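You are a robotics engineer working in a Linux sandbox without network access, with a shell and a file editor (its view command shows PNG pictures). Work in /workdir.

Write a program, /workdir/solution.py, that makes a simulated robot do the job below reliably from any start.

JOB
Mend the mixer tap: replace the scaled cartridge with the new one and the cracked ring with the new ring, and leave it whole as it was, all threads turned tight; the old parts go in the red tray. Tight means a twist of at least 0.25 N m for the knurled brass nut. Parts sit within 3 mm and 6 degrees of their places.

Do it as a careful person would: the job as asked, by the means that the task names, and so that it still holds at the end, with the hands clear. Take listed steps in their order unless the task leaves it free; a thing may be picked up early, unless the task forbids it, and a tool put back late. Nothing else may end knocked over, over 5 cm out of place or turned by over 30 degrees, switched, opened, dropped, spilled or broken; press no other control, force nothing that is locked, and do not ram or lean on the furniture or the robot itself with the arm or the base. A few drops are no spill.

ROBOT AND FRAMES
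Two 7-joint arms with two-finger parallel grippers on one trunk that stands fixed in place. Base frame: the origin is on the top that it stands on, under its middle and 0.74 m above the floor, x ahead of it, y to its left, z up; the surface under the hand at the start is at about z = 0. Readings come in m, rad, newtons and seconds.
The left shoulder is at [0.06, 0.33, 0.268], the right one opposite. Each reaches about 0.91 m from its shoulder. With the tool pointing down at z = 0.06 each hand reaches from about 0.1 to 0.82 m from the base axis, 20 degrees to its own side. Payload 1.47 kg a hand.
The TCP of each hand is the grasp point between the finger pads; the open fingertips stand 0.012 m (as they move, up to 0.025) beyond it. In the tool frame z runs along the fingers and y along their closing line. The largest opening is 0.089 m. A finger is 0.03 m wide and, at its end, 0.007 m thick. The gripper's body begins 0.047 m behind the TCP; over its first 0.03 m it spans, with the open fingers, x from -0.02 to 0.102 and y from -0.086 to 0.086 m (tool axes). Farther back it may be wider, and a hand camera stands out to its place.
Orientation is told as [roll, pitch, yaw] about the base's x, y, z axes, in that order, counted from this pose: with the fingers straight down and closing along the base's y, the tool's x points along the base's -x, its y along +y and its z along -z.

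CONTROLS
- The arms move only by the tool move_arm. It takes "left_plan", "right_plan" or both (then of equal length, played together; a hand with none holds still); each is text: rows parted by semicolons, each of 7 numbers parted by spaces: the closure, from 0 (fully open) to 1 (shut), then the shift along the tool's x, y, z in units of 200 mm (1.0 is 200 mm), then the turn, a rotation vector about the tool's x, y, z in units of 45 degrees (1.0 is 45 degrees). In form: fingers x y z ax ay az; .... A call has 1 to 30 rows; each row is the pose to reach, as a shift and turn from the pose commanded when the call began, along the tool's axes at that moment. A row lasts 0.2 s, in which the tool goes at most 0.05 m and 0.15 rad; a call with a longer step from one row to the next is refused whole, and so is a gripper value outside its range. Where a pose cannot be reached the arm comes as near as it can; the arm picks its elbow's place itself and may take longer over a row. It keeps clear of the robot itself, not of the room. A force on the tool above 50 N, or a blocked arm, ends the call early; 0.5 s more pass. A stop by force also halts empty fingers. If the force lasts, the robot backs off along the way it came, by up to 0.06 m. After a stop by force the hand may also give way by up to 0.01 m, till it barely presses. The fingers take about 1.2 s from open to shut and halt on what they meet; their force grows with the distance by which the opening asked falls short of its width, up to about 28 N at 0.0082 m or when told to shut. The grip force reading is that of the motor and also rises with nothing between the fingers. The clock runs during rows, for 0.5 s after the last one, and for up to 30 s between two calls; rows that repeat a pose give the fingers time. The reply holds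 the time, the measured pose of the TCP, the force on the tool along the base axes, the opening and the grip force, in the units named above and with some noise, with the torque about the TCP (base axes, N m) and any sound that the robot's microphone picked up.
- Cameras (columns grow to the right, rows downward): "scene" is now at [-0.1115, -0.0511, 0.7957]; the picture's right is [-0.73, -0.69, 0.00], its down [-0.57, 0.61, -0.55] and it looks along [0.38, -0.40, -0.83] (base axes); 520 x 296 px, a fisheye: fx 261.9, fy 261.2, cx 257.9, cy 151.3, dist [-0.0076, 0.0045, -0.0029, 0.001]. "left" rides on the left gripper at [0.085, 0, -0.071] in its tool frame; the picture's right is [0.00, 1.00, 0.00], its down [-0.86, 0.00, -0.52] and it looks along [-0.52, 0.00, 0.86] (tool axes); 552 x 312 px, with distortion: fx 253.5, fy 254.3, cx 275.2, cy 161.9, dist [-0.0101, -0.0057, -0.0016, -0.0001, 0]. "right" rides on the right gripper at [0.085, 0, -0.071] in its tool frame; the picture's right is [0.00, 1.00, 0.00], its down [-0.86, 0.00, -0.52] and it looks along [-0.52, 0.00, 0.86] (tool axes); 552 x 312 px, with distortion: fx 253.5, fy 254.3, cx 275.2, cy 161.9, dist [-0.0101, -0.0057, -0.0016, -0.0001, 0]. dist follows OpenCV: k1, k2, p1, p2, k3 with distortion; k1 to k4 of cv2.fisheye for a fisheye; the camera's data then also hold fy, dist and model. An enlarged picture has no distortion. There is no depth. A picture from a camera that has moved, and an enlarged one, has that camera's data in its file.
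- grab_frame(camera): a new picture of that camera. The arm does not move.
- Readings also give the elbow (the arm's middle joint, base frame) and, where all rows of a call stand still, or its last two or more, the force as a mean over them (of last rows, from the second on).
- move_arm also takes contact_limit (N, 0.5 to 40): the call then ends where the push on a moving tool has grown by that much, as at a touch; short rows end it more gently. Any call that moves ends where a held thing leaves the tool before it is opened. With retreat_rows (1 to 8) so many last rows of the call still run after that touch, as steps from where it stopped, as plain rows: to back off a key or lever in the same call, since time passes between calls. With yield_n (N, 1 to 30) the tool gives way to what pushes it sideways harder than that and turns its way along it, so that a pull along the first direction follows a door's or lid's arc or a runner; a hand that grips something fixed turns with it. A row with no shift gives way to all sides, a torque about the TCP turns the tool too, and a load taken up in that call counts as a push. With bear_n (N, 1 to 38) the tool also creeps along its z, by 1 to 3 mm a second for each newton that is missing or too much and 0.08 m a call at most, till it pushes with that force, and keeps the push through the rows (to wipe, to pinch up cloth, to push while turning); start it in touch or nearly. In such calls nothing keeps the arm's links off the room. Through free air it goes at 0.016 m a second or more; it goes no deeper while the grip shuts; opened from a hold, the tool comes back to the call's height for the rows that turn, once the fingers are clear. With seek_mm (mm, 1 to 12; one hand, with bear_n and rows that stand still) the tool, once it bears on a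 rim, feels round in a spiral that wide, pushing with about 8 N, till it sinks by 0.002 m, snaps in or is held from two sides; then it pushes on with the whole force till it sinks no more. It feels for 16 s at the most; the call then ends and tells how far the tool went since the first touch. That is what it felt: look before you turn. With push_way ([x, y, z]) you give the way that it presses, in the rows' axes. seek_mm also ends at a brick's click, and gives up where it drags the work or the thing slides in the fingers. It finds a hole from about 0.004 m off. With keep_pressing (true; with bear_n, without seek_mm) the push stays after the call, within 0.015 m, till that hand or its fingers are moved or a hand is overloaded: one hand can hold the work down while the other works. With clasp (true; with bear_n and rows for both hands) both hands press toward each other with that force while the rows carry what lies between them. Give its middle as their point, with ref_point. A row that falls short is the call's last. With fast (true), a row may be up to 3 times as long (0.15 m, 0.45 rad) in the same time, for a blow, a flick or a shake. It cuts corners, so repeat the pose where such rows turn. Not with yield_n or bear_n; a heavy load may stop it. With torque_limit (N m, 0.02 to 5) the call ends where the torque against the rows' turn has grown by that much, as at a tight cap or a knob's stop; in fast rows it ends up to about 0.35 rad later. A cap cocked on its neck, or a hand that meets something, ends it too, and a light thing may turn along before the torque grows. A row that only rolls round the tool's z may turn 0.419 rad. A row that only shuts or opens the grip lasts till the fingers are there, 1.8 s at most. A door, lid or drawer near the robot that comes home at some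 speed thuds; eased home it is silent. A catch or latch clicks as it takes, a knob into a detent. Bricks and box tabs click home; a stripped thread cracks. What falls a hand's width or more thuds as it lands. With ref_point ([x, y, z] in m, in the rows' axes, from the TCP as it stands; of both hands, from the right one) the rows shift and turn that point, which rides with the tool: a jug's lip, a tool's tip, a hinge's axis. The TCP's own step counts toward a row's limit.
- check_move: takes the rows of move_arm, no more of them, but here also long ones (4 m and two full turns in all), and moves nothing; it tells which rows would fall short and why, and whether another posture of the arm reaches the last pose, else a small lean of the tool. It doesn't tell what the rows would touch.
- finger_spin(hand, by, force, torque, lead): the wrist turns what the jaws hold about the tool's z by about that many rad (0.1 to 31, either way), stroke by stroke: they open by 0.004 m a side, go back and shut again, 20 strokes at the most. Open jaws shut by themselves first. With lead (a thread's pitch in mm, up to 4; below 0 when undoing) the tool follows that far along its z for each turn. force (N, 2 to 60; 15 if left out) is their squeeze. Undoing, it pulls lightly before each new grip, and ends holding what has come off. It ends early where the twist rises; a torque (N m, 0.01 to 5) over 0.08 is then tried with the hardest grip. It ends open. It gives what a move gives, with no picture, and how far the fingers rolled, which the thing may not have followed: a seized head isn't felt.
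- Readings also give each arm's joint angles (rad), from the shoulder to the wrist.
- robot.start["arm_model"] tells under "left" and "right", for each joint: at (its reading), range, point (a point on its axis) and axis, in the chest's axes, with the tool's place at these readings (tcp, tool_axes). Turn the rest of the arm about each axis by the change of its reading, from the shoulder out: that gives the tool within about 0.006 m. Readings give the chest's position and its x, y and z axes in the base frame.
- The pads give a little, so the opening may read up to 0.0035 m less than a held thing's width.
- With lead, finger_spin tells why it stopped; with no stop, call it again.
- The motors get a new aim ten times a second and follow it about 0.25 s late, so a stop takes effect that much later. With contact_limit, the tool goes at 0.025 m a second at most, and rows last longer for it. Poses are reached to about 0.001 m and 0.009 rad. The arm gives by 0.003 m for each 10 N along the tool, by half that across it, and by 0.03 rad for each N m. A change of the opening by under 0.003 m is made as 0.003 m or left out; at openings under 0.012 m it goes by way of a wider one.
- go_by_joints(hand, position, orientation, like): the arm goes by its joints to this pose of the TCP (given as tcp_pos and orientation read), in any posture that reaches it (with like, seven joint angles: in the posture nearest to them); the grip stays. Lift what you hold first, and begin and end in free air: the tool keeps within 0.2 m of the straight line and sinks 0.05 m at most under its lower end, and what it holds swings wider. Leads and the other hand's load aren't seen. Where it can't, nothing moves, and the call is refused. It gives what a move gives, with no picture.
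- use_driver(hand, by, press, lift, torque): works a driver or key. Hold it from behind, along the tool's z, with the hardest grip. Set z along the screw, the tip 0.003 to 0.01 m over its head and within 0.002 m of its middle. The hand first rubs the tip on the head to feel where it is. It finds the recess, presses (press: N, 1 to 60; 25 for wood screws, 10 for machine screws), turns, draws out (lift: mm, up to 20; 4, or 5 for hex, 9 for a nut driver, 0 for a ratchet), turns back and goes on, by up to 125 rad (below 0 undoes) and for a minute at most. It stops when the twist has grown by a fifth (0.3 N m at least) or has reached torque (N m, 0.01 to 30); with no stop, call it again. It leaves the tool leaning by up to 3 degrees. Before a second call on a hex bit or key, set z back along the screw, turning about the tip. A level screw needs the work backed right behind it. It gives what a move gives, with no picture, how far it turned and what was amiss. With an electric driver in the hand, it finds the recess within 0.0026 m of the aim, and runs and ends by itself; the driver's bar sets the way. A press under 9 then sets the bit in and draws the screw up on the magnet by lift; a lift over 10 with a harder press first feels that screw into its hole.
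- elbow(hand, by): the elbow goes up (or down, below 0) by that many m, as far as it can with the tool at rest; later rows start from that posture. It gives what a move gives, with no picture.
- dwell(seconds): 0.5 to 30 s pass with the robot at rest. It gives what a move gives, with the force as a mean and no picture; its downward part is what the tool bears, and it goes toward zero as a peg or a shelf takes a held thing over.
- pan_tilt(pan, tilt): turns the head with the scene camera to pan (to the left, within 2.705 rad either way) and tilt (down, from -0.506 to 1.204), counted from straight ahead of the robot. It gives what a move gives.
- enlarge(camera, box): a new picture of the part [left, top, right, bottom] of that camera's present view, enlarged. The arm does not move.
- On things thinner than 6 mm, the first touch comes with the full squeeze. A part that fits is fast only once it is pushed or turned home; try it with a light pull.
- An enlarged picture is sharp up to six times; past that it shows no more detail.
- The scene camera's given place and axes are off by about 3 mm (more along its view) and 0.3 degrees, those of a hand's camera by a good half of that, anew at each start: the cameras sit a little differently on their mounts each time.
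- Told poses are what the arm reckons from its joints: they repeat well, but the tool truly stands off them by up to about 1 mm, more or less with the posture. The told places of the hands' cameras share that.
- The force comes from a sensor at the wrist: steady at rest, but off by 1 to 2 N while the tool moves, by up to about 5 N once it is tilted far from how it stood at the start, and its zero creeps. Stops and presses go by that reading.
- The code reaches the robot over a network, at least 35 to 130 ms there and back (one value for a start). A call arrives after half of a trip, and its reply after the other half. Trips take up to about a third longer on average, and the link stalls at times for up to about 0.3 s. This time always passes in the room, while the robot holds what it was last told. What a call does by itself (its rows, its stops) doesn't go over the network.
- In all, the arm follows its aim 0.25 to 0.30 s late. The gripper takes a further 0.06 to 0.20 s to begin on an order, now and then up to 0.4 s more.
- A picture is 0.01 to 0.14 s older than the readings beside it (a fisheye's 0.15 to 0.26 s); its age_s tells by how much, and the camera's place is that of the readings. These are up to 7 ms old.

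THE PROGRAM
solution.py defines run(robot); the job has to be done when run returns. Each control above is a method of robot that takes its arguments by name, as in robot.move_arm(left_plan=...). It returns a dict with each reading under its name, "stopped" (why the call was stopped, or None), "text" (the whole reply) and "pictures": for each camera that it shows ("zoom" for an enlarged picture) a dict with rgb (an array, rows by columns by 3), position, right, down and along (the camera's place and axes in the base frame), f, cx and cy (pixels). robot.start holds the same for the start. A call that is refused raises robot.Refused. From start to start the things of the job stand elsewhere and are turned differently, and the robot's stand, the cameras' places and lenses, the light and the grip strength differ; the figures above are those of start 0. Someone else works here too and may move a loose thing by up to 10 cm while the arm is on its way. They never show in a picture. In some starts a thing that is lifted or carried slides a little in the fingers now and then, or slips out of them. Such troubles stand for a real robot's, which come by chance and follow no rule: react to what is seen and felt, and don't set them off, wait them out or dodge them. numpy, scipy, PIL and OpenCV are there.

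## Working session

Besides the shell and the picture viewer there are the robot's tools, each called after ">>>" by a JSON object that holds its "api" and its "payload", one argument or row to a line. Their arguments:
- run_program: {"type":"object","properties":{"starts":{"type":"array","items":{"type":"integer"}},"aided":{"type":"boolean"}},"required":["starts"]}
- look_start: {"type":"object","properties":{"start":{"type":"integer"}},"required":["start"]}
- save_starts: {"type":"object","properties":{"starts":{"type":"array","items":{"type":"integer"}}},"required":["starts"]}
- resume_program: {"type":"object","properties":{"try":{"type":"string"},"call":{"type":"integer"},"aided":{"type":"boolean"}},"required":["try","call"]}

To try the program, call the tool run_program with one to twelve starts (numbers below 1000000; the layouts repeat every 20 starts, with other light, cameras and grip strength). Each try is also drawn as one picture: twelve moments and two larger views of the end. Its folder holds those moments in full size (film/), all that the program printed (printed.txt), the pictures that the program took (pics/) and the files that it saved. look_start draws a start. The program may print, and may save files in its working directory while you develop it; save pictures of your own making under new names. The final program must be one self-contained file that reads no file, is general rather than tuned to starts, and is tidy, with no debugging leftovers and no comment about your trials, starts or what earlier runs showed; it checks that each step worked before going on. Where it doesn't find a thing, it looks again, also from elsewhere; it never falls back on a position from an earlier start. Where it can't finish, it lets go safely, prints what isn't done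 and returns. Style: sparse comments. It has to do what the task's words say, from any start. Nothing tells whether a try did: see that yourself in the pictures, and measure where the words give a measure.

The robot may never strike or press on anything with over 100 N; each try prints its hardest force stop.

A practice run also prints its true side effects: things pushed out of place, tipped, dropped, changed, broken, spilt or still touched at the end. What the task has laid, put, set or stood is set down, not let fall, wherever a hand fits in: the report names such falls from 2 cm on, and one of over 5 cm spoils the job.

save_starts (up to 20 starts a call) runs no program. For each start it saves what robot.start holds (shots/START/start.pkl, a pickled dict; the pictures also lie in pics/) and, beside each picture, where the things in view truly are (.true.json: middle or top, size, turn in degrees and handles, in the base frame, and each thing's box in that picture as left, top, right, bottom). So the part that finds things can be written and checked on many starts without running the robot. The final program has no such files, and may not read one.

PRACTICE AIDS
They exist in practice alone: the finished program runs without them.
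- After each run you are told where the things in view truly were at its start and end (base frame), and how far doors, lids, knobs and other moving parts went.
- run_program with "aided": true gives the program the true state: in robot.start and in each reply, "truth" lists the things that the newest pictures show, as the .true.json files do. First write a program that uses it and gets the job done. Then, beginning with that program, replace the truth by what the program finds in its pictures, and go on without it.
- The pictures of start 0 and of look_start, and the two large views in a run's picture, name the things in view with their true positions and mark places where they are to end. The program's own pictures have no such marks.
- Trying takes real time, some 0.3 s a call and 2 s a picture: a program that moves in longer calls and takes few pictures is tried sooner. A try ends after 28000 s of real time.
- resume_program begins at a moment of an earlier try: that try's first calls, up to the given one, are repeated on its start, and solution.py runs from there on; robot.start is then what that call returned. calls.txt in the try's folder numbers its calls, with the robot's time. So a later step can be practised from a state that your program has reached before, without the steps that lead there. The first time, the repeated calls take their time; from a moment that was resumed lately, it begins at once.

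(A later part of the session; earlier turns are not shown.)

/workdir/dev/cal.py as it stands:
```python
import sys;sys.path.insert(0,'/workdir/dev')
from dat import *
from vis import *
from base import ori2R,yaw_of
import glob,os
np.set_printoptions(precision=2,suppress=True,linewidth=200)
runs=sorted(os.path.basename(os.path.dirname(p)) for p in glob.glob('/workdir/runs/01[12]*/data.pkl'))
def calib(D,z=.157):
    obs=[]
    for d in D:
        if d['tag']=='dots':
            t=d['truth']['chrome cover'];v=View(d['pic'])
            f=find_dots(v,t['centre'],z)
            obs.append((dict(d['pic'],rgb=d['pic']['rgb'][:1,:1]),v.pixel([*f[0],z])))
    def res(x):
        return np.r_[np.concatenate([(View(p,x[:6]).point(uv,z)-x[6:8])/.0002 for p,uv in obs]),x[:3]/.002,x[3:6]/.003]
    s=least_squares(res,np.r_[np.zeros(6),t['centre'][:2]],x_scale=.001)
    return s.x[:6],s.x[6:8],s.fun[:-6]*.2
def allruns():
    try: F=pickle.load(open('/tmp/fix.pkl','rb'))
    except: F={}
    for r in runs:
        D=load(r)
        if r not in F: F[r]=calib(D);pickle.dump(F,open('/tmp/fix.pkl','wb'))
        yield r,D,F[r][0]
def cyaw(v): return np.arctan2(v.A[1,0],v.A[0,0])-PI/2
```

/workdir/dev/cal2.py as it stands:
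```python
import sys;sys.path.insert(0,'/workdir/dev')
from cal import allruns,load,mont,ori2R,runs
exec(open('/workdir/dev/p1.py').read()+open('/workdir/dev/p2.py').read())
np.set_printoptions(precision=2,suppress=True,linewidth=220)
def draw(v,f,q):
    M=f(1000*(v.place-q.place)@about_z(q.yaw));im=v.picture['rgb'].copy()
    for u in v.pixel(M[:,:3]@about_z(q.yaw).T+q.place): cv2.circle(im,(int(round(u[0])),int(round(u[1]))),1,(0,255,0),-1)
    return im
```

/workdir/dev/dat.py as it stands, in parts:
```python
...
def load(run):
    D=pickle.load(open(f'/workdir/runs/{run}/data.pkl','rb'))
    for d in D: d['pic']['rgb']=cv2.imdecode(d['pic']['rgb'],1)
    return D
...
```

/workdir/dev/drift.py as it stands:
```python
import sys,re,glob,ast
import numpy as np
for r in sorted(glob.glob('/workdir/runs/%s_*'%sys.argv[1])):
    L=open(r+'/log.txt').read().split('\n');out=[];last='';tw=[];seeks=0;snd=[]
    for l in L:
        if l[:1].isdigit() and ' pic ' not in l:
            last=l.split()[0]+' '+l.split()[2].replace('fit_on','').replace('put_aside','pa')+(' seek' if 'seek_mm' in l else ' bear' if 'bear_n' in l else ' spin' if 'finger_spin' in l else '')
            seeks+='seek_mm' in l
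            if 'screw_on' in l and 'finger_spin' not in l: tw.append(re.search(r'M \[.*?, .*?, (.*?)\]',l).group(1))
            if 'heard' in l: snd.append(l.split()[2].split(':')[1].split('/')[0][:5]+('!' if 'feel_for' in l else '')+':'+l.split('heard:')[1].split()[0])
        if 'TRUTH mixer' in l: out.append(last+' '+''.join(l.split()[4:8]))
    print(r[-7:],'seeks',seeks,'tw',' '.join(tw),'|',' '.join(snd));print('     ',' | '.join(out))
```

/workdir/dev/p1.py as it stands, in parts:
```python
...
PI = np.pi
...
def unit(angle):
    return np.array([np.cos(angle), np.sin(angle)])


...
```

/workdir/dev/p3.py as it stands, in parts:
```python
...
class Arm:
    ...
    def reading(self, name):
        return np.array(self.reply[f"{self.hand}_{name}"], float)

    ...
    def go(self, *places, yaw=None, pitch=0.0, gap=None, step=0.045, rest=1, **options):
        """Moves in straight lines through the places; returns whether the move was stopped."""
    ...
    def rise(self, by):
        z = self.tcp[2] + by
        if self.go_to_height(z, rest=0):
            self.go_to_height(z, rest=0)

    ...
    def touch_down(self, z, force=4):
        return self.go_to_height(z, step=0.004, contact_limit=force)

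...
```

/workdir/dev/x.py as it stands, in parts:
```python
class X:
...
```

```bash
cd /workdir && python3 dev/drift.py 026 | cut -c1-420
```

```text
_start0 seeks 0 tw  | lever:pop lever:thud
      
_start1 seeks 1 tw 0.0 0.0 0.0 0.18 0.27 0.35 0.42 0.48 0.51 | lever:pop cover:pop cover!:snap lever!:snap
      105 pa/pick:nut/unscrew/<genexpr>/follows [0.218,0.057,0.054]-74.0 | 130 pa/park/set_down:nut/travel [0.216,0.066,0.054]-74.0
start10 seeks 0 tw 0.01 0.0 0.06 0.21 0.4 0.54 | lever:pop cover:pop cover!:snap lever!:snap
      276 /offer:nut [0.318,-0.323,0.054]-137.0
start11 seeks 2 tw 0.0 -0.01 0.0 -0.11 0.39 0.36 0.31 0.31 0.57 | lever:pop cover:pop cover!:snap lever!:snap
      66 pa/pick/pull_off:lever [0.24,-0.256,0.054]-128.0 | 68 pa/pick/pull_off:lever [0.239,-0.256,0.054]-127.0 | 69 pa/pick/pull_off:lever [0.24,-0.256,0.054]-128.0
_start2 seeks 1 tw -0.01 -0.01 -0.11 0.3 0.39 0.48 0.6 | lever:pop cover:pop cover!:snap lever!:snap
      
_start3 seeks 3 tw 0.01 0.01 0.18 0.52 0.01 0.01 0.07 0.53 0.01 0.01 0.12 0.54 0.01 0.01 0.01 -0.01 0.53 0.01 0.01 0.08 0.51 0.01 0.01 0.01 0.05 0.3 0.46 0.42 0.34 0.29 0.24 0.23 0.25 0.32 0.42 0.65 | lever:pop cover:pop cover!:snap cover:pop cover!:snap lever!:snap
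      103 pa/pick:nut/unscrew/<genexpr>/follows [0.236,-0.256,0.054]-132.0 | 317 /pa/pick:nut/unscrew/<genexpr>/follows [0.234,-0.258,0.054]-132.0 | 327 /pa/pick:nut/unscrew [0.237,-0.26,0.054]-130.0
_start4 seeks 1 tw 0.0 0.01 -0.04 0.18 0.25 0.23 0.24 0.3 0.34 0.51 0.01 0.0 0.02 0.49 0.44 0.42 0.29 0.36 0.23 0.2 0.18 0.43 0.55 | lever:pop cover:pop cover!:snap cover:pop cover!:snap lever!:snap
      322 /pa/pick/pull_off:cover [0.228,-0.193,0.054]-115.0
_start5 seeks 3 tw 0.0 0.01 0.0 0.23 0.37 0.35 0.32 0.21 -0.02 0.49 0.5 0.52 | lever:pop cover:pop cover!:snap lever!:snap
      
_start6 seeks 0 tw 0.04 0.04 0.05 0.19 0.35 0.37 0.36 0.39 0.55 | lever:pop cover:pop cover!:snap lever!:snap
      
_start7 seeks 0 tw 0.0 0.0 0.0 -0.03 0.54 0.01 0.0 0.09 0.66 0.01 0.0 0.0 0.06 0.65 0.0 0.0 -0.07 0.65 0.0 0.0 0.03 0.18 0.34 0.47 0.48 0.43 0.6 | lever:pop cover:pop cover!:snap lever!:snap
      295 /pa/pick:nut/unscrew [0.298,-0.298,0.054]-99.0
_start8 seeks 0 tw 0.0 -0.01 0.18 0.54 0.0 0.0 -0.02 0.6 0.0 0.0 -0.2 0.63 -0.01 0.0 -0.18 0.59 0.0 0.0 0.1 0.18 0.25 0.15 0.26 0.39 0.52 | lever:pop cover:pop scale:thud cover!:snap lever!:snap
      64 pa/pick/pull_off:lever [0.384,0.046,0.054]-56.0 | 111 pa/pick:nut/unscrew/<genexpr>/follows [0.384,0.048,0.054]-56.0
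_start9 seeks 1 tw  | lever:pop cover:pop nut:thud
      67 pa/pick/pull_off:lever [0.265,0.009,0.054]-141.0
```

```bash
cd /workdir && dev/lg 026_start4 298 316 200; echo; dev/lg 026_start3 440 455 200
```

```text
 fit cover (258.2 -166.2 168.1 y-115.1 s0.00) -> (258.5 -165.7 168.1 y-115.1 s0.26)
 fit cover (258.2 -166.2 162.1 y-115.1 s0.00) -> (258.6 -166.8 167.1 y-115.1 s0.33)
299 567.2 offer:cover/travel r [.2565,-.1362,.2003] y-1.499 F [-.2,-.1,.0] M [.0,-.05,.0] g .0531 27
 TRUTH cover [.256,-.136,.186] -115.0 0 [.168,.204]
300 568.4 offer:cover r [.2556,-.1365,.1808] y-1.499 F [-.2,.0,.1] M [.0,-.04,.01] g .0528 26
 TRUTH cover [.255,-.136,.167] -119.0 0 [.149,.185]
301 572.1 offer:cover r {'cl': 4} [.2563,-.1365,.1286] y-1.499 F [-.5,-.4,1.5] M [.01,-.03,.01] g .0528 26 CONTACT15
 TRUTH cover [.256,-.136,.114] -119.0 0 [.096,.132]
302 575.4 push_in:cover r {'bear_n': 8,'yield_n': 3} [.2565,-.1366,.1285] y-1.499 F [-2.1,-.9,7.2] M [-.02,.02,.01] g .0528 26
303 577.3 cover/let_go r [.2564,-.1367,.1285] y-1.499 F [-.2,.1,.4] M [.0,-.04,.01] g .076 0
304 578.5 feel_for:cover/travel r [.2563,-.1369,.1681] y-1.499 F [-.1,-.1,.3] M [.01,-.03,.0] g .076 0
305 580.2 feel_for:cover r [.2552,-.1365,.1679] y-1.499 F [-.1,.0,.1] M [.0,-.03,.0] g .0261 0
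306 581.9 feel_for:cover r {'cl': 4} [.256,-.1366,.1568] y-1.499 F [-.3,.1,1.3] M [-.03,-.02,.01] g .0261 0 CONTACT5
307 585.0 feel_for:cover r {'bear_n': 38,'yield_n': 3} [.2569,-.1361,.1514] y-1.496 F [1.2,.0,31.7] M [-.01,-.02,.02] g .0435 10 heard: snap
308 586.3 feel_for:cover r [.2523,-.14,.1564] y-1.494 F [-.4,-.1,1.6] M [.0,-.01,.01] g .0261 0 stopped in row 1 (right hand): the held thing left the tool; the commanded pose is now the measured one
309 587.2 feel_for:cover r [.2524,-.1401,.1714] y-1.494 F [.0,-.2,.0] M [.04,-.01,.01] g .0261 0
 RAISE Miss the cover is not home cover
310 588.7 locate/feel_for:cover/travel r [.2565,-.1366,.2157] y-1.492 F [-.2,.0,.1] M [.0,-.05,.01] g .0261 0
311 589.6 locate/feel_for:cover r [.2565,-.1366,.2156] y-1.492 F [-.4,.1,.1] M [-.01,-.07,.01] g .0261 0
312 593.8 locate/feel_for:cover r {'cl': 4} [.2567,-.1364,.1556] y-1.492 F [-.5,.1,1.0] M [-.02,-.01,.01] g .0261 0 CONTACT18
313 594.6 locate/feel_for:cover r [.2566,-.1369,.1757] y-1.492 F [-.2,.1,.1] M [-.01,-.05,.01] g .0261 0
314 596.6 put_aside/pick:cover/sight_tap/travel r [.2571,-.1364,.1839] y-1.492 F [-.1,.1,.1] M [-.01,-.04,.01] g .0887 0
 fit cover (256.6 -136.3 95.0 y-115.4 s0.00) -> (255.7 -137.3 95.0 y-115.4 s0.26)
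316 598.1 put_aside/pick/reach_round:cover/travel r [.2557,-.1375,.1653] y-1.492 F [-.2,.0,.3] M [.0,-.04,.03] g .076 0

440 908.0 offer:cover r [.2769,-.2109,.1813] y2.402 F [-.2,.3,-.4] M [-.03,-.02,.02] g .0527 27
 TRUTH cover [.278,-.211,.167] 123.0 0 [.149,.186]
441 910.3 offer:cover r {'cl': 4} [.2767,-.2107,.1547] y2.402 F [-.7,-.2,.1] M [.01,.0,.01] g .0527 27 CONTACT9
 TRUTH cover [.277,-.211,.141] 124.0 1 [.122,.159]
 fit cover (275.9 -210.6 122.5 y-132.4 s0.00) -> (276.5 -210.5 122.5 y-132.4 s0.41)
 fit cover (275.9 -210.6 116.5 y-132.4 s0.00) -> (276.3 -210.3 122.2 y-132.4 s0.43)
443 914.6 offer:cover r {'bear_n': 9,'seek_mm': 3} [.2758,-.2101,.1286] y2.402 F [-1.2,-.1,2.9] M [-.08,-.03,.02] g .0527 27 the right tool went since the first touch: [-.0013,.0003,-.0259] stopped in
 TRUTH cover [.276,-.211,.115] 124.0 2 [.096,.134]
444 917.8 push_in:cover r {'bear_n': 8,'yield_n': 3} [.2758,-.2102,.128] y2.4 F [-.4,-.5,7.4] M [-.04,-.09,.01] g .0527 27
445 919.9 cover/let_go r [.2758,-.2104,.1286] y2.4 F [-.1,.2,.0] M [-.01,-.02,.02] g .076 0
 TRUTH cover [.276,-.211,.114] 124.0 0 [.096,.132]
446 921.1 feel_for:cover/travel r [.2749,-.2103,.1682] y2.402 F [-.1,.1,-.2] M [.0,-.02,.0] g .076 0
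447 922.7 feel_for:cover r [.2749,-.2103,.1682] y2.402 F [-.1,.0,.0] M [.01,-.03,.0] g .0265 0
448 924.4 feel_for:cover r {'cl': 4} [.275,-.2098,.1564] y2.402 F [-.3,.2,1.0] M [.0,.0,.02] g .0265 0 CONTACT6
449 927.5 feel_for:cover r {'bear_n': 38,'yield_n': 3} [.2754,-.2097,.1534] y2.395 F [-2.2,-3.3,39.9] M [-.22,.05,.09] g .0344 10 heard: snap
450 928.9 feel_for:cover r [.2705,-.2115,.1563] y2.4 F [-.2,-.1,-.2] M [.03,-.05,.01] g .026 0 stopped in row 1 (right hand): the held thing left the tool; the commanded pose is now the measured one
451 929.7 feel_for:cover r [.2706,-.2113,.1737] y2.4 F [-.4,-.1,-.4] M [.03,-.07,.01] g .026 0
 RAISE Miss the cover is not home cover
452 931.1 locate/feel_for:cover/travel r [.2754,-.2096,.2163] y2.4 F [-.1,-.1,-.2] M [.03,-.02,.0] g .026 0
453 931.9 locate/feel_for:cover r [.2754,-.2096,.2161] y2.4 F [-.4,.0,-.2] M [.02,-.06,.0] g .026 0
454 936.1 locate/feel_for:cover r {'cl': 4} [.2761,-.2093,.1553] y2.4 F [-.6,.1,.4] M [-.02,-.01,.01] g .026 0 CONTACT18
455 936.9 locate/feel_for:cover r [.2751,-.2097,.1752] y2.4 F [-.1,.0,-.1] M [.02,-.03,.02] g .026 0
```

```bash
cd /workdir && cat dev/shw.py dev/t2.py dev/t3.py; grep -n "pic" runs/026_start0/log.txt | sed -n 28,60p | cut -c1-120
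```

```text
import sys;sys.path.insert(0,'/workdir/dev')
from cal2 import *
def tile(d,w=420,h=300,ov=True):
    v=View(d['pic'],d['fix']);im=d['pic']['rgb'];k=min(w/im.shape[1],h/im.shape[0])
    im=cv2.resize(im,None,fx=k,fy=k,interpolation=cv2.INTER_AREA if k<1 else cv2.INTER_LINEAR)
    for j,(n,p,y,s) in enumerate(d.get('fits',[]) if ov else []):
        M=globals()[n](1000*(v.place-p)@about_z(y))
        for u in ((v.pixel(M[:,:3]@about_z(y).T+p)+.5)*k-.5)[::2]:
            if 0<=u[0]<im.shape[1]-1 and 0<=u[1]<im.shape[0]-1: im[int(round(u[1])),int(round(u[0]))]=[(255,0,0),(0,255,0),(255,255,0)][j%3]
    return im
if __name__=='__main__':
    ims=[];L=[]
    for a in sys.argv[1:]:
        r,sel=a.split(':',1);D=load(r)
        for i,d in enumerate(D):
            if (str(i) in sel.split(',') or (not sel[0].isdigit() and all(x in d['tag'] for x in sel.split('+')))): ims.append(tile(d));L.append('%s %d %s %s'%(r[-8:],i,d['tag'][-22:],' '.join('%.2f'%f[3] for f in d.get('fits',[]))))
    mont(ims[:12],3,labels=L);print(len(ims))
TIGHT=0.7
def tweak(job,S):
    D=Dropper(job,S);rng=np.random.default_rng(seed_of(S))
    def truth(part): return S.T.get(NAMES.get(part.name,part.name))
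    def work():
        job.survey()
        for part in (job.new_cartridge,job.new_ring): job.persist(job.find_spare,part)
        for part in (job.new_cartridge,job.new_ring,job.lever,job.cover,job.nut,job.old_ring,job.old_cartridge):
            for k in range(3):
                src='tap' if part in job.stack else 'table'
                try:
                    job.pick(part);D.left=int(rng.integers(1,13))
                    if src=='tap': job.park()
                    else:
                        job.sight_tap(job.best_yaw(job.tap.xy,0.2,0.05));D.left=None;job.park()
                    D.left=None;continue
                except Slipped: pass
                except Miss:
                    if part in job.stack or job.held: return
                    break
                arm=job.arm;at=arm.tcp;job.held=None;arm.set_gap(FULL_GAP);S.T.pop(NAMES.get(part.name,part.name),None)
                for a in (PI,PI/2,-PI/2):
                    yaw=arm.azimuth(at)+a;job.travel(job.open_air(at[:2]),0.235,yaw,FULL_GAP);arm.frame();t=truth(part)
                    if t:
                        arm.close_up(np.r_[t['centre'][:2],t['foot_top_z'][0]],0.06 if part is job.lever else 0.04,0.04);break
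                else: S.grab_frame(camera='scene');t=truth(part)
                if not t: print(part.name,src,'unseen');break
                c=np.array(t['centre']);rel=local(job.tap,c[:2])
                line='%s %s at%s z%.0f -> away %.0f tilt %d z %s rel%s'%(part.name,src,np.round(local(job.tap,at[:2])*1e3).astype(int),at[2]*1e3,1e3*np.linalg.norm(c[:2]-at[:2]),t['tilt'],t['foot_top_z'],np.round(rel*1e3).astype(int))
                S.log('      LANDED',line)
                if t['foot_top_z'][0]>0.06:
                    if np.linalg.norm(rel)<0.045 and t['tilt']<8 and job.feel_for(part,margin=0.06) and src=='tap': continue
                    return
                yaw=np.radians(t['yaw']);xy=c[:2]-(0.0355*unit(yaw) if part is job.lever else 0)
                part.pose=Pose(np.r_[xy,t['foot_top_z'][0]],yaw,1.0)
                if t['tilt']>4 or t['foot_top_z'][0]>0.008: break
    job.work=work
    Trouble.quiet=True
77:58 pic 26 put_aside/pick/reach_round:lever zoom
79:59 81.1 put_aside/pick:lever r   [0.2439, -0.3102, 0.1614] [-0.005, -0.002, -1.747] F [-0.2, 0.1, 0.6] M [-0.01, 0.0,
80:60 81.9 put_aside/pick/pull_off:lever r   [0.2439, -0.3102, 0.1614] [-0.005, -0.002, -1.747] F [2.1, 0.3, -4.6] M [-0
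81:61 82.7 put_aside/pick/pull_off:lever r   [0.2439, -0.3102, 0.1614] [-0.005, -0.002, -1.747] F [4.3, 0.5, -9.8] M [-0
82:62 83.4 put_aside/pick/pull_off:lever r   [0.2443, -0.3099, 0.1672] [-0.003, 0.0, -1.747] F [0.1, 0.3, -0.9] M [-0.04
91:66 87.8 put_aside/pick/locate/feel_for:lever/travel r   [0.269, -0.3069, 0.1997] [0.0, 0.0, -2.094] F [-0.2, 0.2, 0.0
92:67 89.2 put_aside/pick/locate/feel_for:lever/travel r   [0.2441, -0.3099, 0.2393] [0.0, 0.0, -2.093] F [0.2, 0.0, 0.2
93:68 91.0 put_aside/pick/locate/feel_for:lever r   [0.2441, -0.3098, 0.2392] [0.0, 0.0, -2.093] F [-0.1, 0.2, 0.1] M [-
94:69 95.2 put_aside/pick/locate/feel_for:lever r  {'contact_limit': 4} [0.2435, -0.3104, 0.1748] [0.0, 0.0, -2.093] F [
95:70 96.0 put_aside/pick/locate/feel_for:lever r   [0.2436, -0.3105, 0.1946] [0.0, 0.0, -2.093] F [-0.3, 0.2, -0.1] M [
96:71 96.8 put_aside/pick/locate/search/look_out:lever/travel r   [0.2692, -0.3076, 0.2002] [-0.002, -0.002, -2.093] F [
97:72 98.7 put_aside/pick/locate/search/look_out:lever/travel r   [0.2673, -0.3002, 0.2004] [0.002, 0.0, -3.001] F [-0.1
98:73 99.9 put_aside/pick/locate/search/look_out:lever/travel r   [0.2681, -0.2999, 0.2353] [0.002, 0.0, -2.999] F [0.2,
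99:74 pic 27 put_aside/pick/locate/search/look_out/candidates:lever right
100:75 102.2 put_aside/pick/locate/search/look_out:lever/travel r   [0.2681, -0.2999, 0.2352] [0.002, 0.0, -2.999] F [0.
101:76 pic 28 put_aside/pick/locate/search/look_out/candidates:lever right
102:77 pic 29 put_aside/pick/locate/search/look_out/candidates/examine:lever zoom
104:78 pic 30 put_aside/pick/locate/search/look_out/candidates/examine:lever zoom
106:79 pic 31 put_aside/pick/locate/search/look_out/candidates/examine:lever zoom
108:80 108.6 put_aside/pick/locate/search/look_out/confirm:lever/travel r   [0.3224, -0.4563, 0.2344] [-0.004, 0.007, -2
109:81 109.8 put_aside/pick/locate/search/look_out/confirm:lever/travel r   [0.3218, -0.4545, 0.1997] [0.002, 0.004, -2.
110:82 pic 32 put_aside/pick/locate/search/look_out/confirm/examine:lever zoom
112:83 114.9 put_aside/pick/locate/search/look_out:lever/travel r   [0.2681, -0.2995, 0.1997] [0.003, 0.0, 1.714] F [0.0
113:84 116.0 put_aside/pick/locate/search/look_out:lever/travel r   [0.2685, -0.2997, 0.2347] [0.001, 0.0, 1.714] F [-0.
114:85 pic 33 put_aside/pick/locate/search/look_out/candidates:lever right
115:86 pic 34 put_aside/pick/locate/search/look_out/candidates:lever/spot_lever zoom
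117:87 pic 35 put_aside/pick/locate/search/look_out/candidates:lever/spot_lever zoom
119:88 118.5 put_aside/pick/locate/search/look_out:lever/travel r   [0.2685, -0.2997, 0.2346] [0.001, 0.0, 1.714] F [-0.
120:89 pic 36 put_aside/pick/locate/search/look_out/candidates:lever right
121:90 pic 37 put_aside/pick/locate/search/look_out/candidates/examine:lever zoom
123:91 pic 38 put_aside/pick/locate/search/look_out/candidates/examine:lever zoom
125:92 pic 39 put_aside/pick/locate/search/look_out/candidates/examine:lever zoom
127:93 126.3 put_aside/pick/locate/search/look_out/confirm:lever/travel r   [0.2456, -0.2312, 0.235] [0.002, 0.0, -2.824
```

View /workdir/runs/026_start0/film.png

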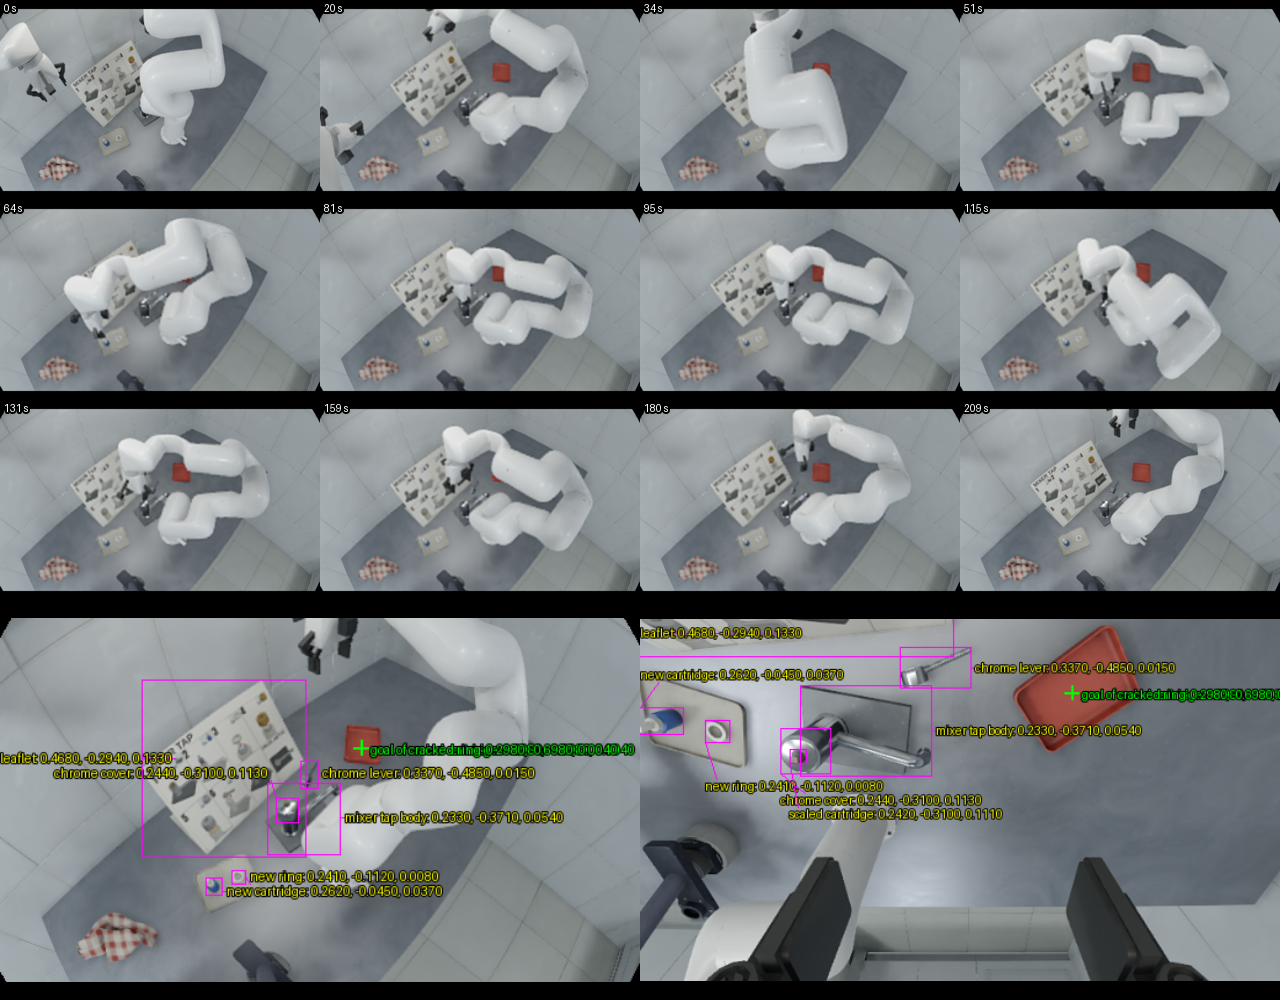

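```bash
cd /workdir && python3 dev/shw.py 026_start0:28,29,30,31,32,33,34,35,37; grep -A1 "pic 29\|pic 30\|pic 31\|pic 32 " runs/026_start0/log.txt | grep judge; cat dev/x.py; cat dev/landed.py | head -20
```

```text
9
       judge  (327.7 -449.9 0.0 y0.0 s0.13 t180) -> (322.4 -455.0 0.0 y111.6 s0.22 t180)
       judge  (161.7 -329.9 0.0 y0.0 s0.13 t180) -> (162.2 -323.2 0.0 y50.7 s0.03 t180)
       judge  (269.7 -161.9 4.0 y0.0 s0.11 t180) -> (273.7 -162.9 4.0 y-19.7 s-0.03 t180)
       judge  (322.4 -455.0 0.0 y111.6 s0.22 t180) -> (321.6 -454.0 0.0 y112.2 s0.14 t180)
class X:
    def __init__(s,robot,hand):
        st=dict(robot.start);st['pictures']={h:robot.grab_frame(camera=h)['pictures'][h] for h in('left','right')}
        class R:
            start=st
            def __getattr__(_,n): return getattr(robot,n)
        s.robot=R();s.arm=Arm(s.robot,hand);s.hand=hand
    def T(s,*names):
        t={x['name']:x for x in s.robot.grab_frame(camera=s.hand)['truth']}
        return ' '.join('%s %s y%.0f t%d z%.3f'%(n[:5],t[n]['centre'][:2],t[n]['yaw'],t[n]['tilt'],t[n]['foot_top_z'][0]) for n in names if n in t)
    def say(s,tag,truth=True):
        a=s.arm;print(tag,a.tcp,'y%.0f'%np.degrees(yaw_of(a.axes)),'F',a.reading('contact_force'),'Mz',a.twist,'g',a.gap,s.T('knurled brass nut','mixer tap body') if truth else '',a.reply['stopped'] or '')
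import sys;sys.path.insert(0,'/workdir/dev')
from cal2 import *
import re,glob
NAMES={'lever':'chrome lever','cover':'chrome cover','nut':'knurled brass nut'}
def landings(pat):
    out=[]
    for r in sorted(glob.glob('/workdir/runs/%s_*'%pat)):
        D=load(r.split('/')[-1]);last=None
        for l in open(r+'/log.txt'):
            m=re.match(r'\d+ pic (\d+)\s+(\S*)\s*(\S*)',l)
            if m: last=int(m.group(1))
            if 'LANDED' in l:
                name=re.match(r'\s*LANDED (.*?) (tap|table) at',l).group(1)
                if D[last]['cam']=='zoom': out.append((r[-7:],name,D[last-1],D[last],D[last]['truth'][NAMES.get(name,name)]))
    return out
if __name__=='__main__':
    A=landings('019');A=[a for a in A if a[4]['tilt']>3 or 'ring' in a[1]];A.sort(key=lambda a:a[1])
    ims=[];L=[]
    for r,n,f,z,t in A:
        im=z['pic']['rgb'];k=min(250/im.shape[1],230/im.shape[0]);ims.append(cv2.resize(im,None,fx=k,fy=k,interpolation=cv2.INTER_AREA));L.append('%s %s %d'%(r[-2:],n,t['tilt']))
```

View /workdir/pics/m.png

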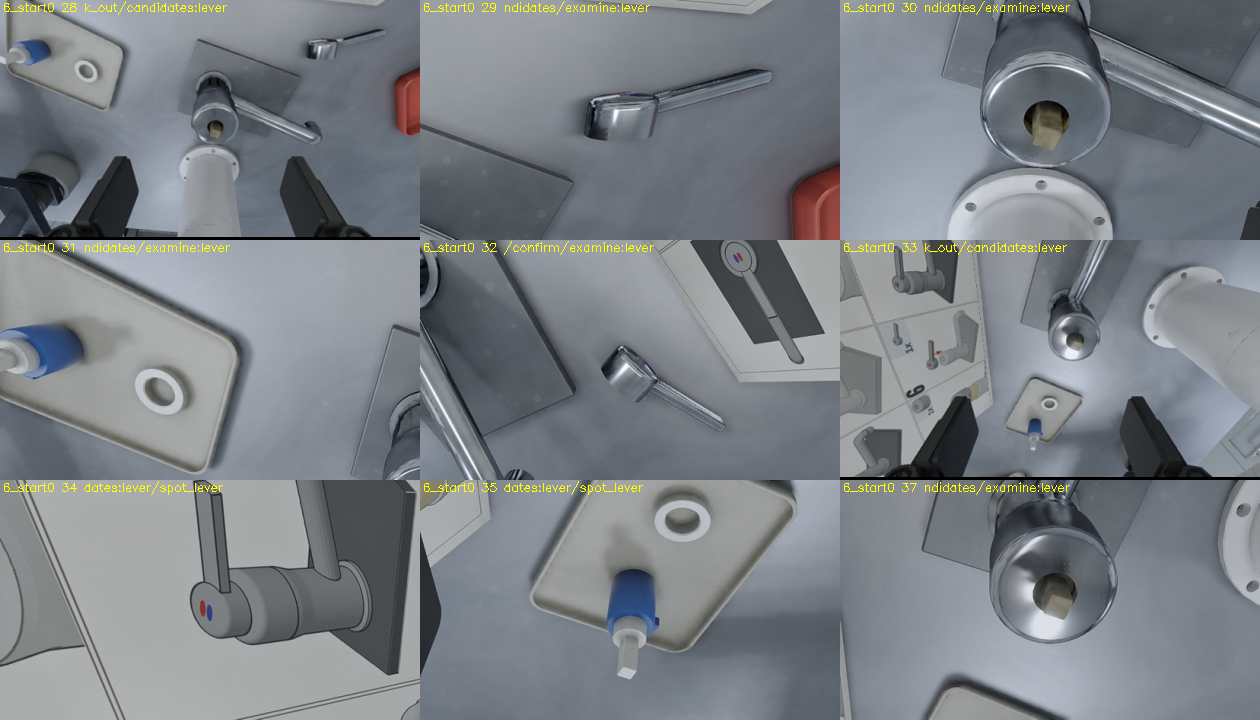

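```bash
cd /workdir && grep -h LANDED runs/019_*/log.txt | sed 's/ *LANDED //' | awk '{n=$1; if($2!="tap"&&$2!="table") n=$1"_"$2; for(i=1;i<=NF;i++){ if($i=="tilt") t=$(i+1); if($i=="away") a=$(i+1); if($i=="z"){z=$(i+1)}}; printf "%s t%s a%s z%s\n",n,t,a,z}' | sort | awk '{k[$1]=k[$1]" "$2"/"$3} END{for(n in k) print n,k[n]}'; grep -h "found" runs/02[345]_*/printed.txt | grep lever | cut -c1-110
```

```text
new_cartridge  t0/a1 t0/a1 t0/a129 t0/a86 t90/a109 t90/a139 t90/a229 t90/a28 t90/a37 t90/a90 t90/a97
nut  t0/a1 t0/a8 t180/a33 t180/a86 t22/a38
new_ring  t0/a125 t0/a2 t0/a48 t0/a55 t0/a76 t180/a176
scaled_cartridge  t0/a364 t90/a116 t90/a237 t90/a32
lever  t0/a26 t0/a31 t0/a48 t0/a52 t0/a65 t0/a68 t0/a71 t177/a177 t177/a61 t177/a62 t4/a55
cracked_ring  t0/a1 t0/a13 t180/a11 t180/a68
cover  t0/a191 t0/a263 t0/a42 t180/a144 t180/a72 t28/a98 t41/a115
116   found lever in 8: rel[  -1 -108] y-52 t0 s1.00 | true rel[ 22 -82] y-52 t0 z0
125   found lever in 7: rel[  -1 -108] y-52 t0 s1.00 | true rel[ 22 -82] y-52 t0 z0
134   found lever in 7: rel[  -1 -108] y-52 t0 s1.00 | true rel[ 22 -82] y-52 t0 z0
143   found lever in 7: rel[  -1 -108] y-52 t0 s1.00 | true rel[ 22 -82] y-52 t0 z0
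152   found lever in 7: rel[  -1 -108] y-52 t0 s1.00 | true rel[ 22 -82] y-52 t0 z0
162 Trouble the lever is not to be found
<run_path>.Trouble: the lever is not to be found
91   found lever in 8: rel[ 63 138] y-167 t0 s1.00 | true rel[ 92 118] y-167 t0 z0
73   found lever in 7: rel[-207   17] y-160 t0 s1.00 | true rel[-191  -11] y-154 t18 z-17
75   found lever in 7: rel[60 86] y-177 t0 s1.00 | true rel[89 65] y-178 t5 z-1
99   found lever in 7: rel[60 86] y-177 t0 s1.00 | true rel[89 65] y-178 t5 z-1
123   found lever in 7: rel[60 86] y-177 t0 s1.00 | true rel[89 65] y-178 t5 z-1
147   found lever in 7: rel[60 86] y-177 t0 s1.00 | true rel[89 65] y-178 t5 z-1
171   found lever in 7: rel[60 86] y-177 t0 s1.00 | true rel[89 65] y-178 t5 z-1
76   found lever in 13: rel[-161   -3] y-129 t180 s0.44 | true rel[-195    4] y51 t177 z-6
103   found lever in 14: rel[-116   12] y117 t180 s0.30 | true rel[-95  40] y-63 t177 z-6
131   found lever in 14: rel[-97 -58] y150 t180 s0.39 | true rel[-94 -22] y-30 t177 z-6
165   found lever in 23: rel[-95 -83] y149 t180 s0.23 | true rel[-94 -48] y-31 t177 z-6
191   found lever in 14: rel[-96 -83] y150 t180 s0.44 | true rel[-95 -48] y-29 t177 z-6
672   found lever in 8: rel[-126   69] y-23 t0 s1.00 | true rel[-104   95] y-24 t0 z0
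70   found lever in 7: rel[-64 -91] y142 t0 s1.00 | true rel[ -84 -119] y142 t0 z0
89   found lever in 7: rel[257  66] y92 t0 s1.00 | true rel[223  63] y92 t0 z0
108   found lever in 7: rel[258  68] y89 t0 s1.00 | true rel[223  66] y89 t0 z0
127   found lever in 7: rel[257  67] y89 t0 s1.00 | true rel[222  66] y90 t0 z0
146   found lever in 7: rel[257  67] y89 t0 s1.00 | true rel[222  66] y89 t0 z0
75   found lever in 7: rel[ 33 207] y122 t0 s1.00 | true rel[ 30 173] y123 t0 z0
```

```bash
cd /workdir && cat dev/cal2.py | head -30; cat > dev/js.py <<'E'
import sys,glob,pickle,collections
import numpy as np
NAMES={'lever':'chrome lever','cover':'chrome cover','nut':'knurled brass nut'}
R=collections.defaultdict(list)
for r in sorted(sum([glob.glob('/workdir/runs/%s_*'%p) for p in sys.argv[1:]],[])):
    try: D=pickle.load(open(r+'/data.pkl','rb'))
    except Exception: continue
    for d in D:
        if 'judge' not in d: continue
        prof,place,yaw,tilt,score,h=d['judge']
        name=[x for x in d['tag'].split('/') if ':' in x][0].split(':')[1].replace('_',' ')
        t=d['truth'].get(NAMES.get(name,name))
        hit=False
        if t and 'centre' in t:
            dist=np.linalg.norm(np.array(t['centre'][:2])-place[:2]);hit=dist<(0.045 if name=='lever' else 0.015)
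        kind=name.split()[-1]
        cls=lambda a:'up' if a<8 else 'inv' if a>170 else 'lie' if 75<a<105 else 'lean'
        tt=t['tilt'] if t else 0
        if kind=='ring' and tt>170: tt=0
        R[kind,cls(tt) if hit else 'decoy',cls(np.degrees(tilt)),'2' if 'confirm' in d['tag'] else '1'].append(score)
for k in sorted(R):
    v=np.sort(R[k])
    if k[1]=='decoy': print(k,len(v),'top',np.round(v[::-1][:8],2))
    else: print(k,len(v),np.round(np.percentile(v,[0,10,50,90,100]),2))
E
python3 dev/js.py 023 024 025 026
```

```text
import sys;sys.path.insert(0,'/workdir/dev')
from cal import allruns,load,mont,ori2R,runs
exec(open('/workdir/dev/p1.py').read()+open('/workdir/dev/p2.py').read())
np.set_printoptions(precision=2,suppress=True,linewidth=220)
def draw(v,f,q):
    M=f(1000*(v.place-q.place)@about_z(q.yaw));im=v.picture['rgb'].copy()
    for u in v.pixel(M[:,:3]@about_z(q.yaw).T+q.place): cv2.circle(im,(int(round(u[0])),int(round(u[1]))),1,(0,255,0),-1)
    return im
('cartridge', 'decoy', 'lie', '1') 43 top [0.28 0.25 0.25 0.24 0.23 0.23 0.23 0.22]
('cartridge', 'decoy', 'lie', '2') 11 top [0.27 0.22 0.22 0.22 0.21 0.21 0.2  0.19]
('cartridge', 'decoy', 'up', '1') 116 top [0.25 0.23 0.19 0.17 0.14 0.14 0.13 0.13]
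('cartridge', 'decoy', 'up', '2') 2 top [0.09 0.03]
('cartridge', 'lie', 'lie', '1') 15 [0.23 0.29 0.36 0.42 0.53]
('cartridge', 'lie', 'lie', '2') 15 [0.18 0.2  0.27 0.39 0.4 ]
('cartridge', 'lie', 'up', '1') 2 [0.02 0.03 0.06 0.1  0.11]
('cartridge', 'up', 'lie', '1') 5 [0.01 0.03 0.07 0.09 0.1 ]
('cartridge', 'up', 'up', '1') 35 [0.25 0.26 0.35 0.41 0.44]
('cartridge', 'up', 'up', '2') 35 [0.22 0.25 0.3  0.33 0.36]
('cover', 'decoy', 'inv', '1') 75 top [0.19 0.16 0.14 0.13 0.13 0.13 0.13 0.12]
('cover', 'decoy', 'inv', '2') 1 top [-0.04]
('cover', 'decoy', 'lean', '1') 102 top [0.23 0.2  0.18 0.18 0.17 0.17 0.16 0.16]
('cover', 'decoy', 'lean', '2') 2 top [-0.01 -0.01]
('cover', 'decoy', 'lie', '1') 61 top [0.19 0.17 0.16 0.15 0.15 0.15 0.15 0.15]
('cover', 'decoy', 'up', '1') 75 top [0.21 0.18 0.17 0.14 0.14 0.14 0.14 0.13]
('cover', 'decoy', 'up', '2') 1 top [0.07]
('cover', 'lie', 'inv', '1') 6 [0.06 0.08 0.12 0.17 0.17]
('cover', 'lie', 'lean', '1') 6 [0.09 0.09 0.13 0.16 0.17]
('cover', 'lie', 'lie', '1') 8 [0.18 0.22 0.27 0.33 0.36]
('cover', 'lie', 'lie', '2') 7 [0.07 0.11 0.3  0.35 0.36]
('cover', 'lie', 'up', '1') 6 [0.04 0.06 0.11 0.16 0.18]
('cover', 'up', 'inv', '1') 6 [0.11 0.17 0.29 0.33 0.35]
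('cover', 'up', 'inv', '2') 5 [0.25 0.25 0.27 0.28 0.28]
('cover', 'up', 'up', '1') 6 [0.35 0.41 0.48 0.55 0.57]
('cover', 'up', 'up', '2') 6 [0.32 0.35 0.45 0.56 0.56]
('lever', 'decoy', 'inv', '1') 53 top [0.29 0.25 0.23 0.18 0.17 0.16 0.16 0.14]
('lever', 'decoy', 'inv', '2') 2 top [-0.04 -0.13]
('lever', 'inv', 'inv', '1') 6 [0.17 0.2  0.29 0.34 0.36]
('lever', 'inv', 'inv', '2') 5 [0.23 0.25 0.39 0.44 0.44]
('lever', 'lie', 'inv', '1') 7 [0.02 0.05 0.11 0.24 0.28]
('lever', 'lie', 'inv', '2') 2 [0.08 0.09 0.11 0.14 0.14]
('nut', 'decoy', 'inv', '1') 95 top [0.66 0.64 0.28 0.27 0.27 0.26 0.21 0.19]
('nut', 'decoy', 'inv', '2') 8 top [0.63 0.62 0.31 0.13 0.12 0.11 0.08 0.04]
('nut', 'decoy', 'lean', '1') 74 top [0.45 0.41 0.41 0.36 0.36 0.35 0.34 0.33]
('nut', 'decoy', 'lean', '2') 17 top [0.32 0.31 0.31 0.28 0.27 0.27 0.24 0.23]
('nut', 'decoy', 'lie', '1') 49 top [0.24 0.21 0.18 0.18 0.15 0.14 0.14 0.13]
('nut', 'decoy', 'lie', '2') 2 top [ 0.18 -0.03]
('nut', 'decoy', 'up', '1') 93 top [0.58 0.58 0.36 0.33 0.32 0.31 0.28 0.25]
('nut', 'decoy', 'up', '2') 17 top [0.55 0.51 0.33 0.33 0.32 0.32 0.32 0.32]
('nut', 'inv', 'inv', '1') 7 [0.31 0.46 0.63 0.68 0.7 ]
('nut', 'inv', 'inv', '2') 7 [0.31 0.48 0.65 0.71 0.71]
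('nut', 'inv', 'up', '1') 7 [0.31 0.41 0.57 0.59 0.61]
('nut', 'inv', 'up', '2') 7 [0.29 0.3  0.57 0.65 0.65]
('nut', 'lie', 'inv', '1') 13 [0.04 0.04 0.11 0.13 0.14]
('nut', 'lie', 'lean', '1') 4 [0.1  0.11 0.16 0.22 0.22]
('nut', 'lie', 'lean', '2') 2 [0.08 0.08 0.08 0.08 0.09]
('nut', 'lie', 'lie', '1') 11 [0.07 0.13 0.51 0.56 0.6 ]
('nut', 'lie', 'lie', '2') 8 [0.18 0.24 0.32 0.41 0.5 ]
('nut', 'lie', 'up', '1') 15 [0.03 0.05 0.08 0.15 0.17]
('nut', 'up', 'inv', '1') 5 [0.39 0.4  0.42 0.49 0.51]
('nut', 'up', 'inv', '2') 5 [0.31 0.32 0.35 0.44 0.47]
('nut', 'up', 'up', '1') 5 [0.63 0.64 0.66 0.8  0.81]
('nut', 'up', 'up', '2') 5 [0.64 0.65 0.69 0.75 0.76]
('ring', 'decoy', 'up', '1') 70 top [0.37 0.32 0.32 0.31 0.3  0.3  0.29 0.29]
('ring', 'up', 'up', '1') 35 [0.52 0.57 0.61 0.69 0.72]
('ring', 'up', 'up', '2') 35 [0.47 0.52 0.61 0.68 0.68]
```

```bash
cd /workdir && cat > dev/x2.py <<'E'
def run(robot):
    x=X(robot,'right');a=x.arm
    def T():
        t={q['name']:q for q in x.robot.grab_frame(camera='right')['truth']}.get('chrome lever')
        return t and (t['centre'],t['yaw'],t['tilt'],t['foot_top_z'])
    xy=np.array([0.3225,-0.4525]);way=unit(np.radians(-76-90))
    yaw=np.radians(-76-180)+PI
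    start=xy-0.032*way
    a.go([*start,0.2],yaw=yaw,gap=0);print(T())
    z=0.031+0.025
    print(a.touch_down(z),a.tcp)
    for k in range(1,9):
        a.go([*(start+0.005*k*way),z+max(0,0.0015*(k-3))],step=0.004,contact_limit=8)
        print(k,a.tcp,a.reading('contact_force'),T())
    a.rise(0.06);print(T())
E
cat dev/p1.py dev/p2.py dev/p3.py dev/x.py dev/x2.py > solution.py
```

```text
(no output)
```

>>> {"api": "resume_program", "payload": {
  "try": "026_start0",
  "call": 65,
  "aided": true
}}

```text
start 0: the program ran to its end; ended at 108 s after 24 calls; force stops 0; side effects: none; picture: runs/027_start0/film.png
truly, at the start (base frame, m): mixer tap body middle [0.233, -0.371, 0.054], turned -100.0 degrees; new cartridge middle [0.262, -0.045, 0.037], turned -109.0 degrees; new ring middle [0.241, -0.112, 0.008], turned -109.0 degrees; chrome cover middle [0.244, -0.31, 0.113], turned -100.0 degrees; chrome lever middle [0.237, -0.345, 0.147], turned -100.0 degrees; scrap tray top [0.298, -0.698, 0.004], turned -53.0 degrees; leaflet middle [0.468, -0.294, 0.133], turned -86.0 degrees; parts tray middle [0.252, -0.079, 0.006], turned -109.0 degrees
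truly, at the end (base frame, m): mixer tap body middle [0.233, -0.371, 0.054], turned -100.0 degrees; new cartridge middle [0.262, -0.045, 0.037], turned -109.0 degrees; new ring middle [0.241, -0.112, 0.008], turned -109.0 degrees; chrome cover middle [0.244, -0.31, 0.113], turned -100.0 degrees; chrome lever middle [0.31, -0.494, 0.014], turned -52.0 degrees; scrap tray top [0.298, -0.698, 0.004], turned -53.0 degrees; leaflet middle [0.468, -0.294, 0.133], turned -86.0 degrees; red tray middle [0.298, -0.698, 0.013], turned -53.0 degrees; parts tray middle [0.252, -0.079, 0.006], turned -109.0 degrees
([0.337, -0.485, 0.015], -76.0, 90, [-0.011, 0.04])
False [ 0.3534 -0.4453  0.0563]
1 [ 0.3496 -0.4459  0.0562] [-0.1  0.2  0.2] ([0.337, -0.485, 0.015], -76.0, 90, [-0.011, 0.04])
2 [ 0.3433 -0.4467  0.0559] [-0.1  0.2  0. ] ([0.337, -0.485, 0.015], -76.0, 90, [-0.011, 0.04])
3 [ 0.3388 -0.4485  0.0561] [0.1 0.2 0. ] ([0.334, -0.486, 0.015], -75.0, 88, [-0.011, 0.041])
4 [ 0.3346 -0.4495  0.0571] [ 0.   0.3 -0.2] ([0.332, -0.487, 0.015], -74.0, 82, [-0.014, 0.044])
5 [ 0.3296 -0.4507  0.0591] [-0.1  0.1  0.1] ([0.33, -0.488, 0.016], -72.0, 74, [-0.016, 0.047])
6 [ 0.3244 -0.452   0.0601] [0.  0.3 0.2] ([0.328, -0.489, 0.016], -70.0, 65, [-0.018, 0.05])
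7 [ 0.319  -0.4531  0.0622] [ 0.  -0.1  0.1] ([0.312, -0.497, 0.009], -52.0, 16, [-0.02, 0.038])
8 [ 0.3144 -0.4545  0.0635] [0.  0.2 0.1] ([0.31, -0.494, 0.014], -52.0, 0, [0.0, 0.028])
([0.31, -0.494, 0.014], -52.0, 0, [0.0, 0.028])
```

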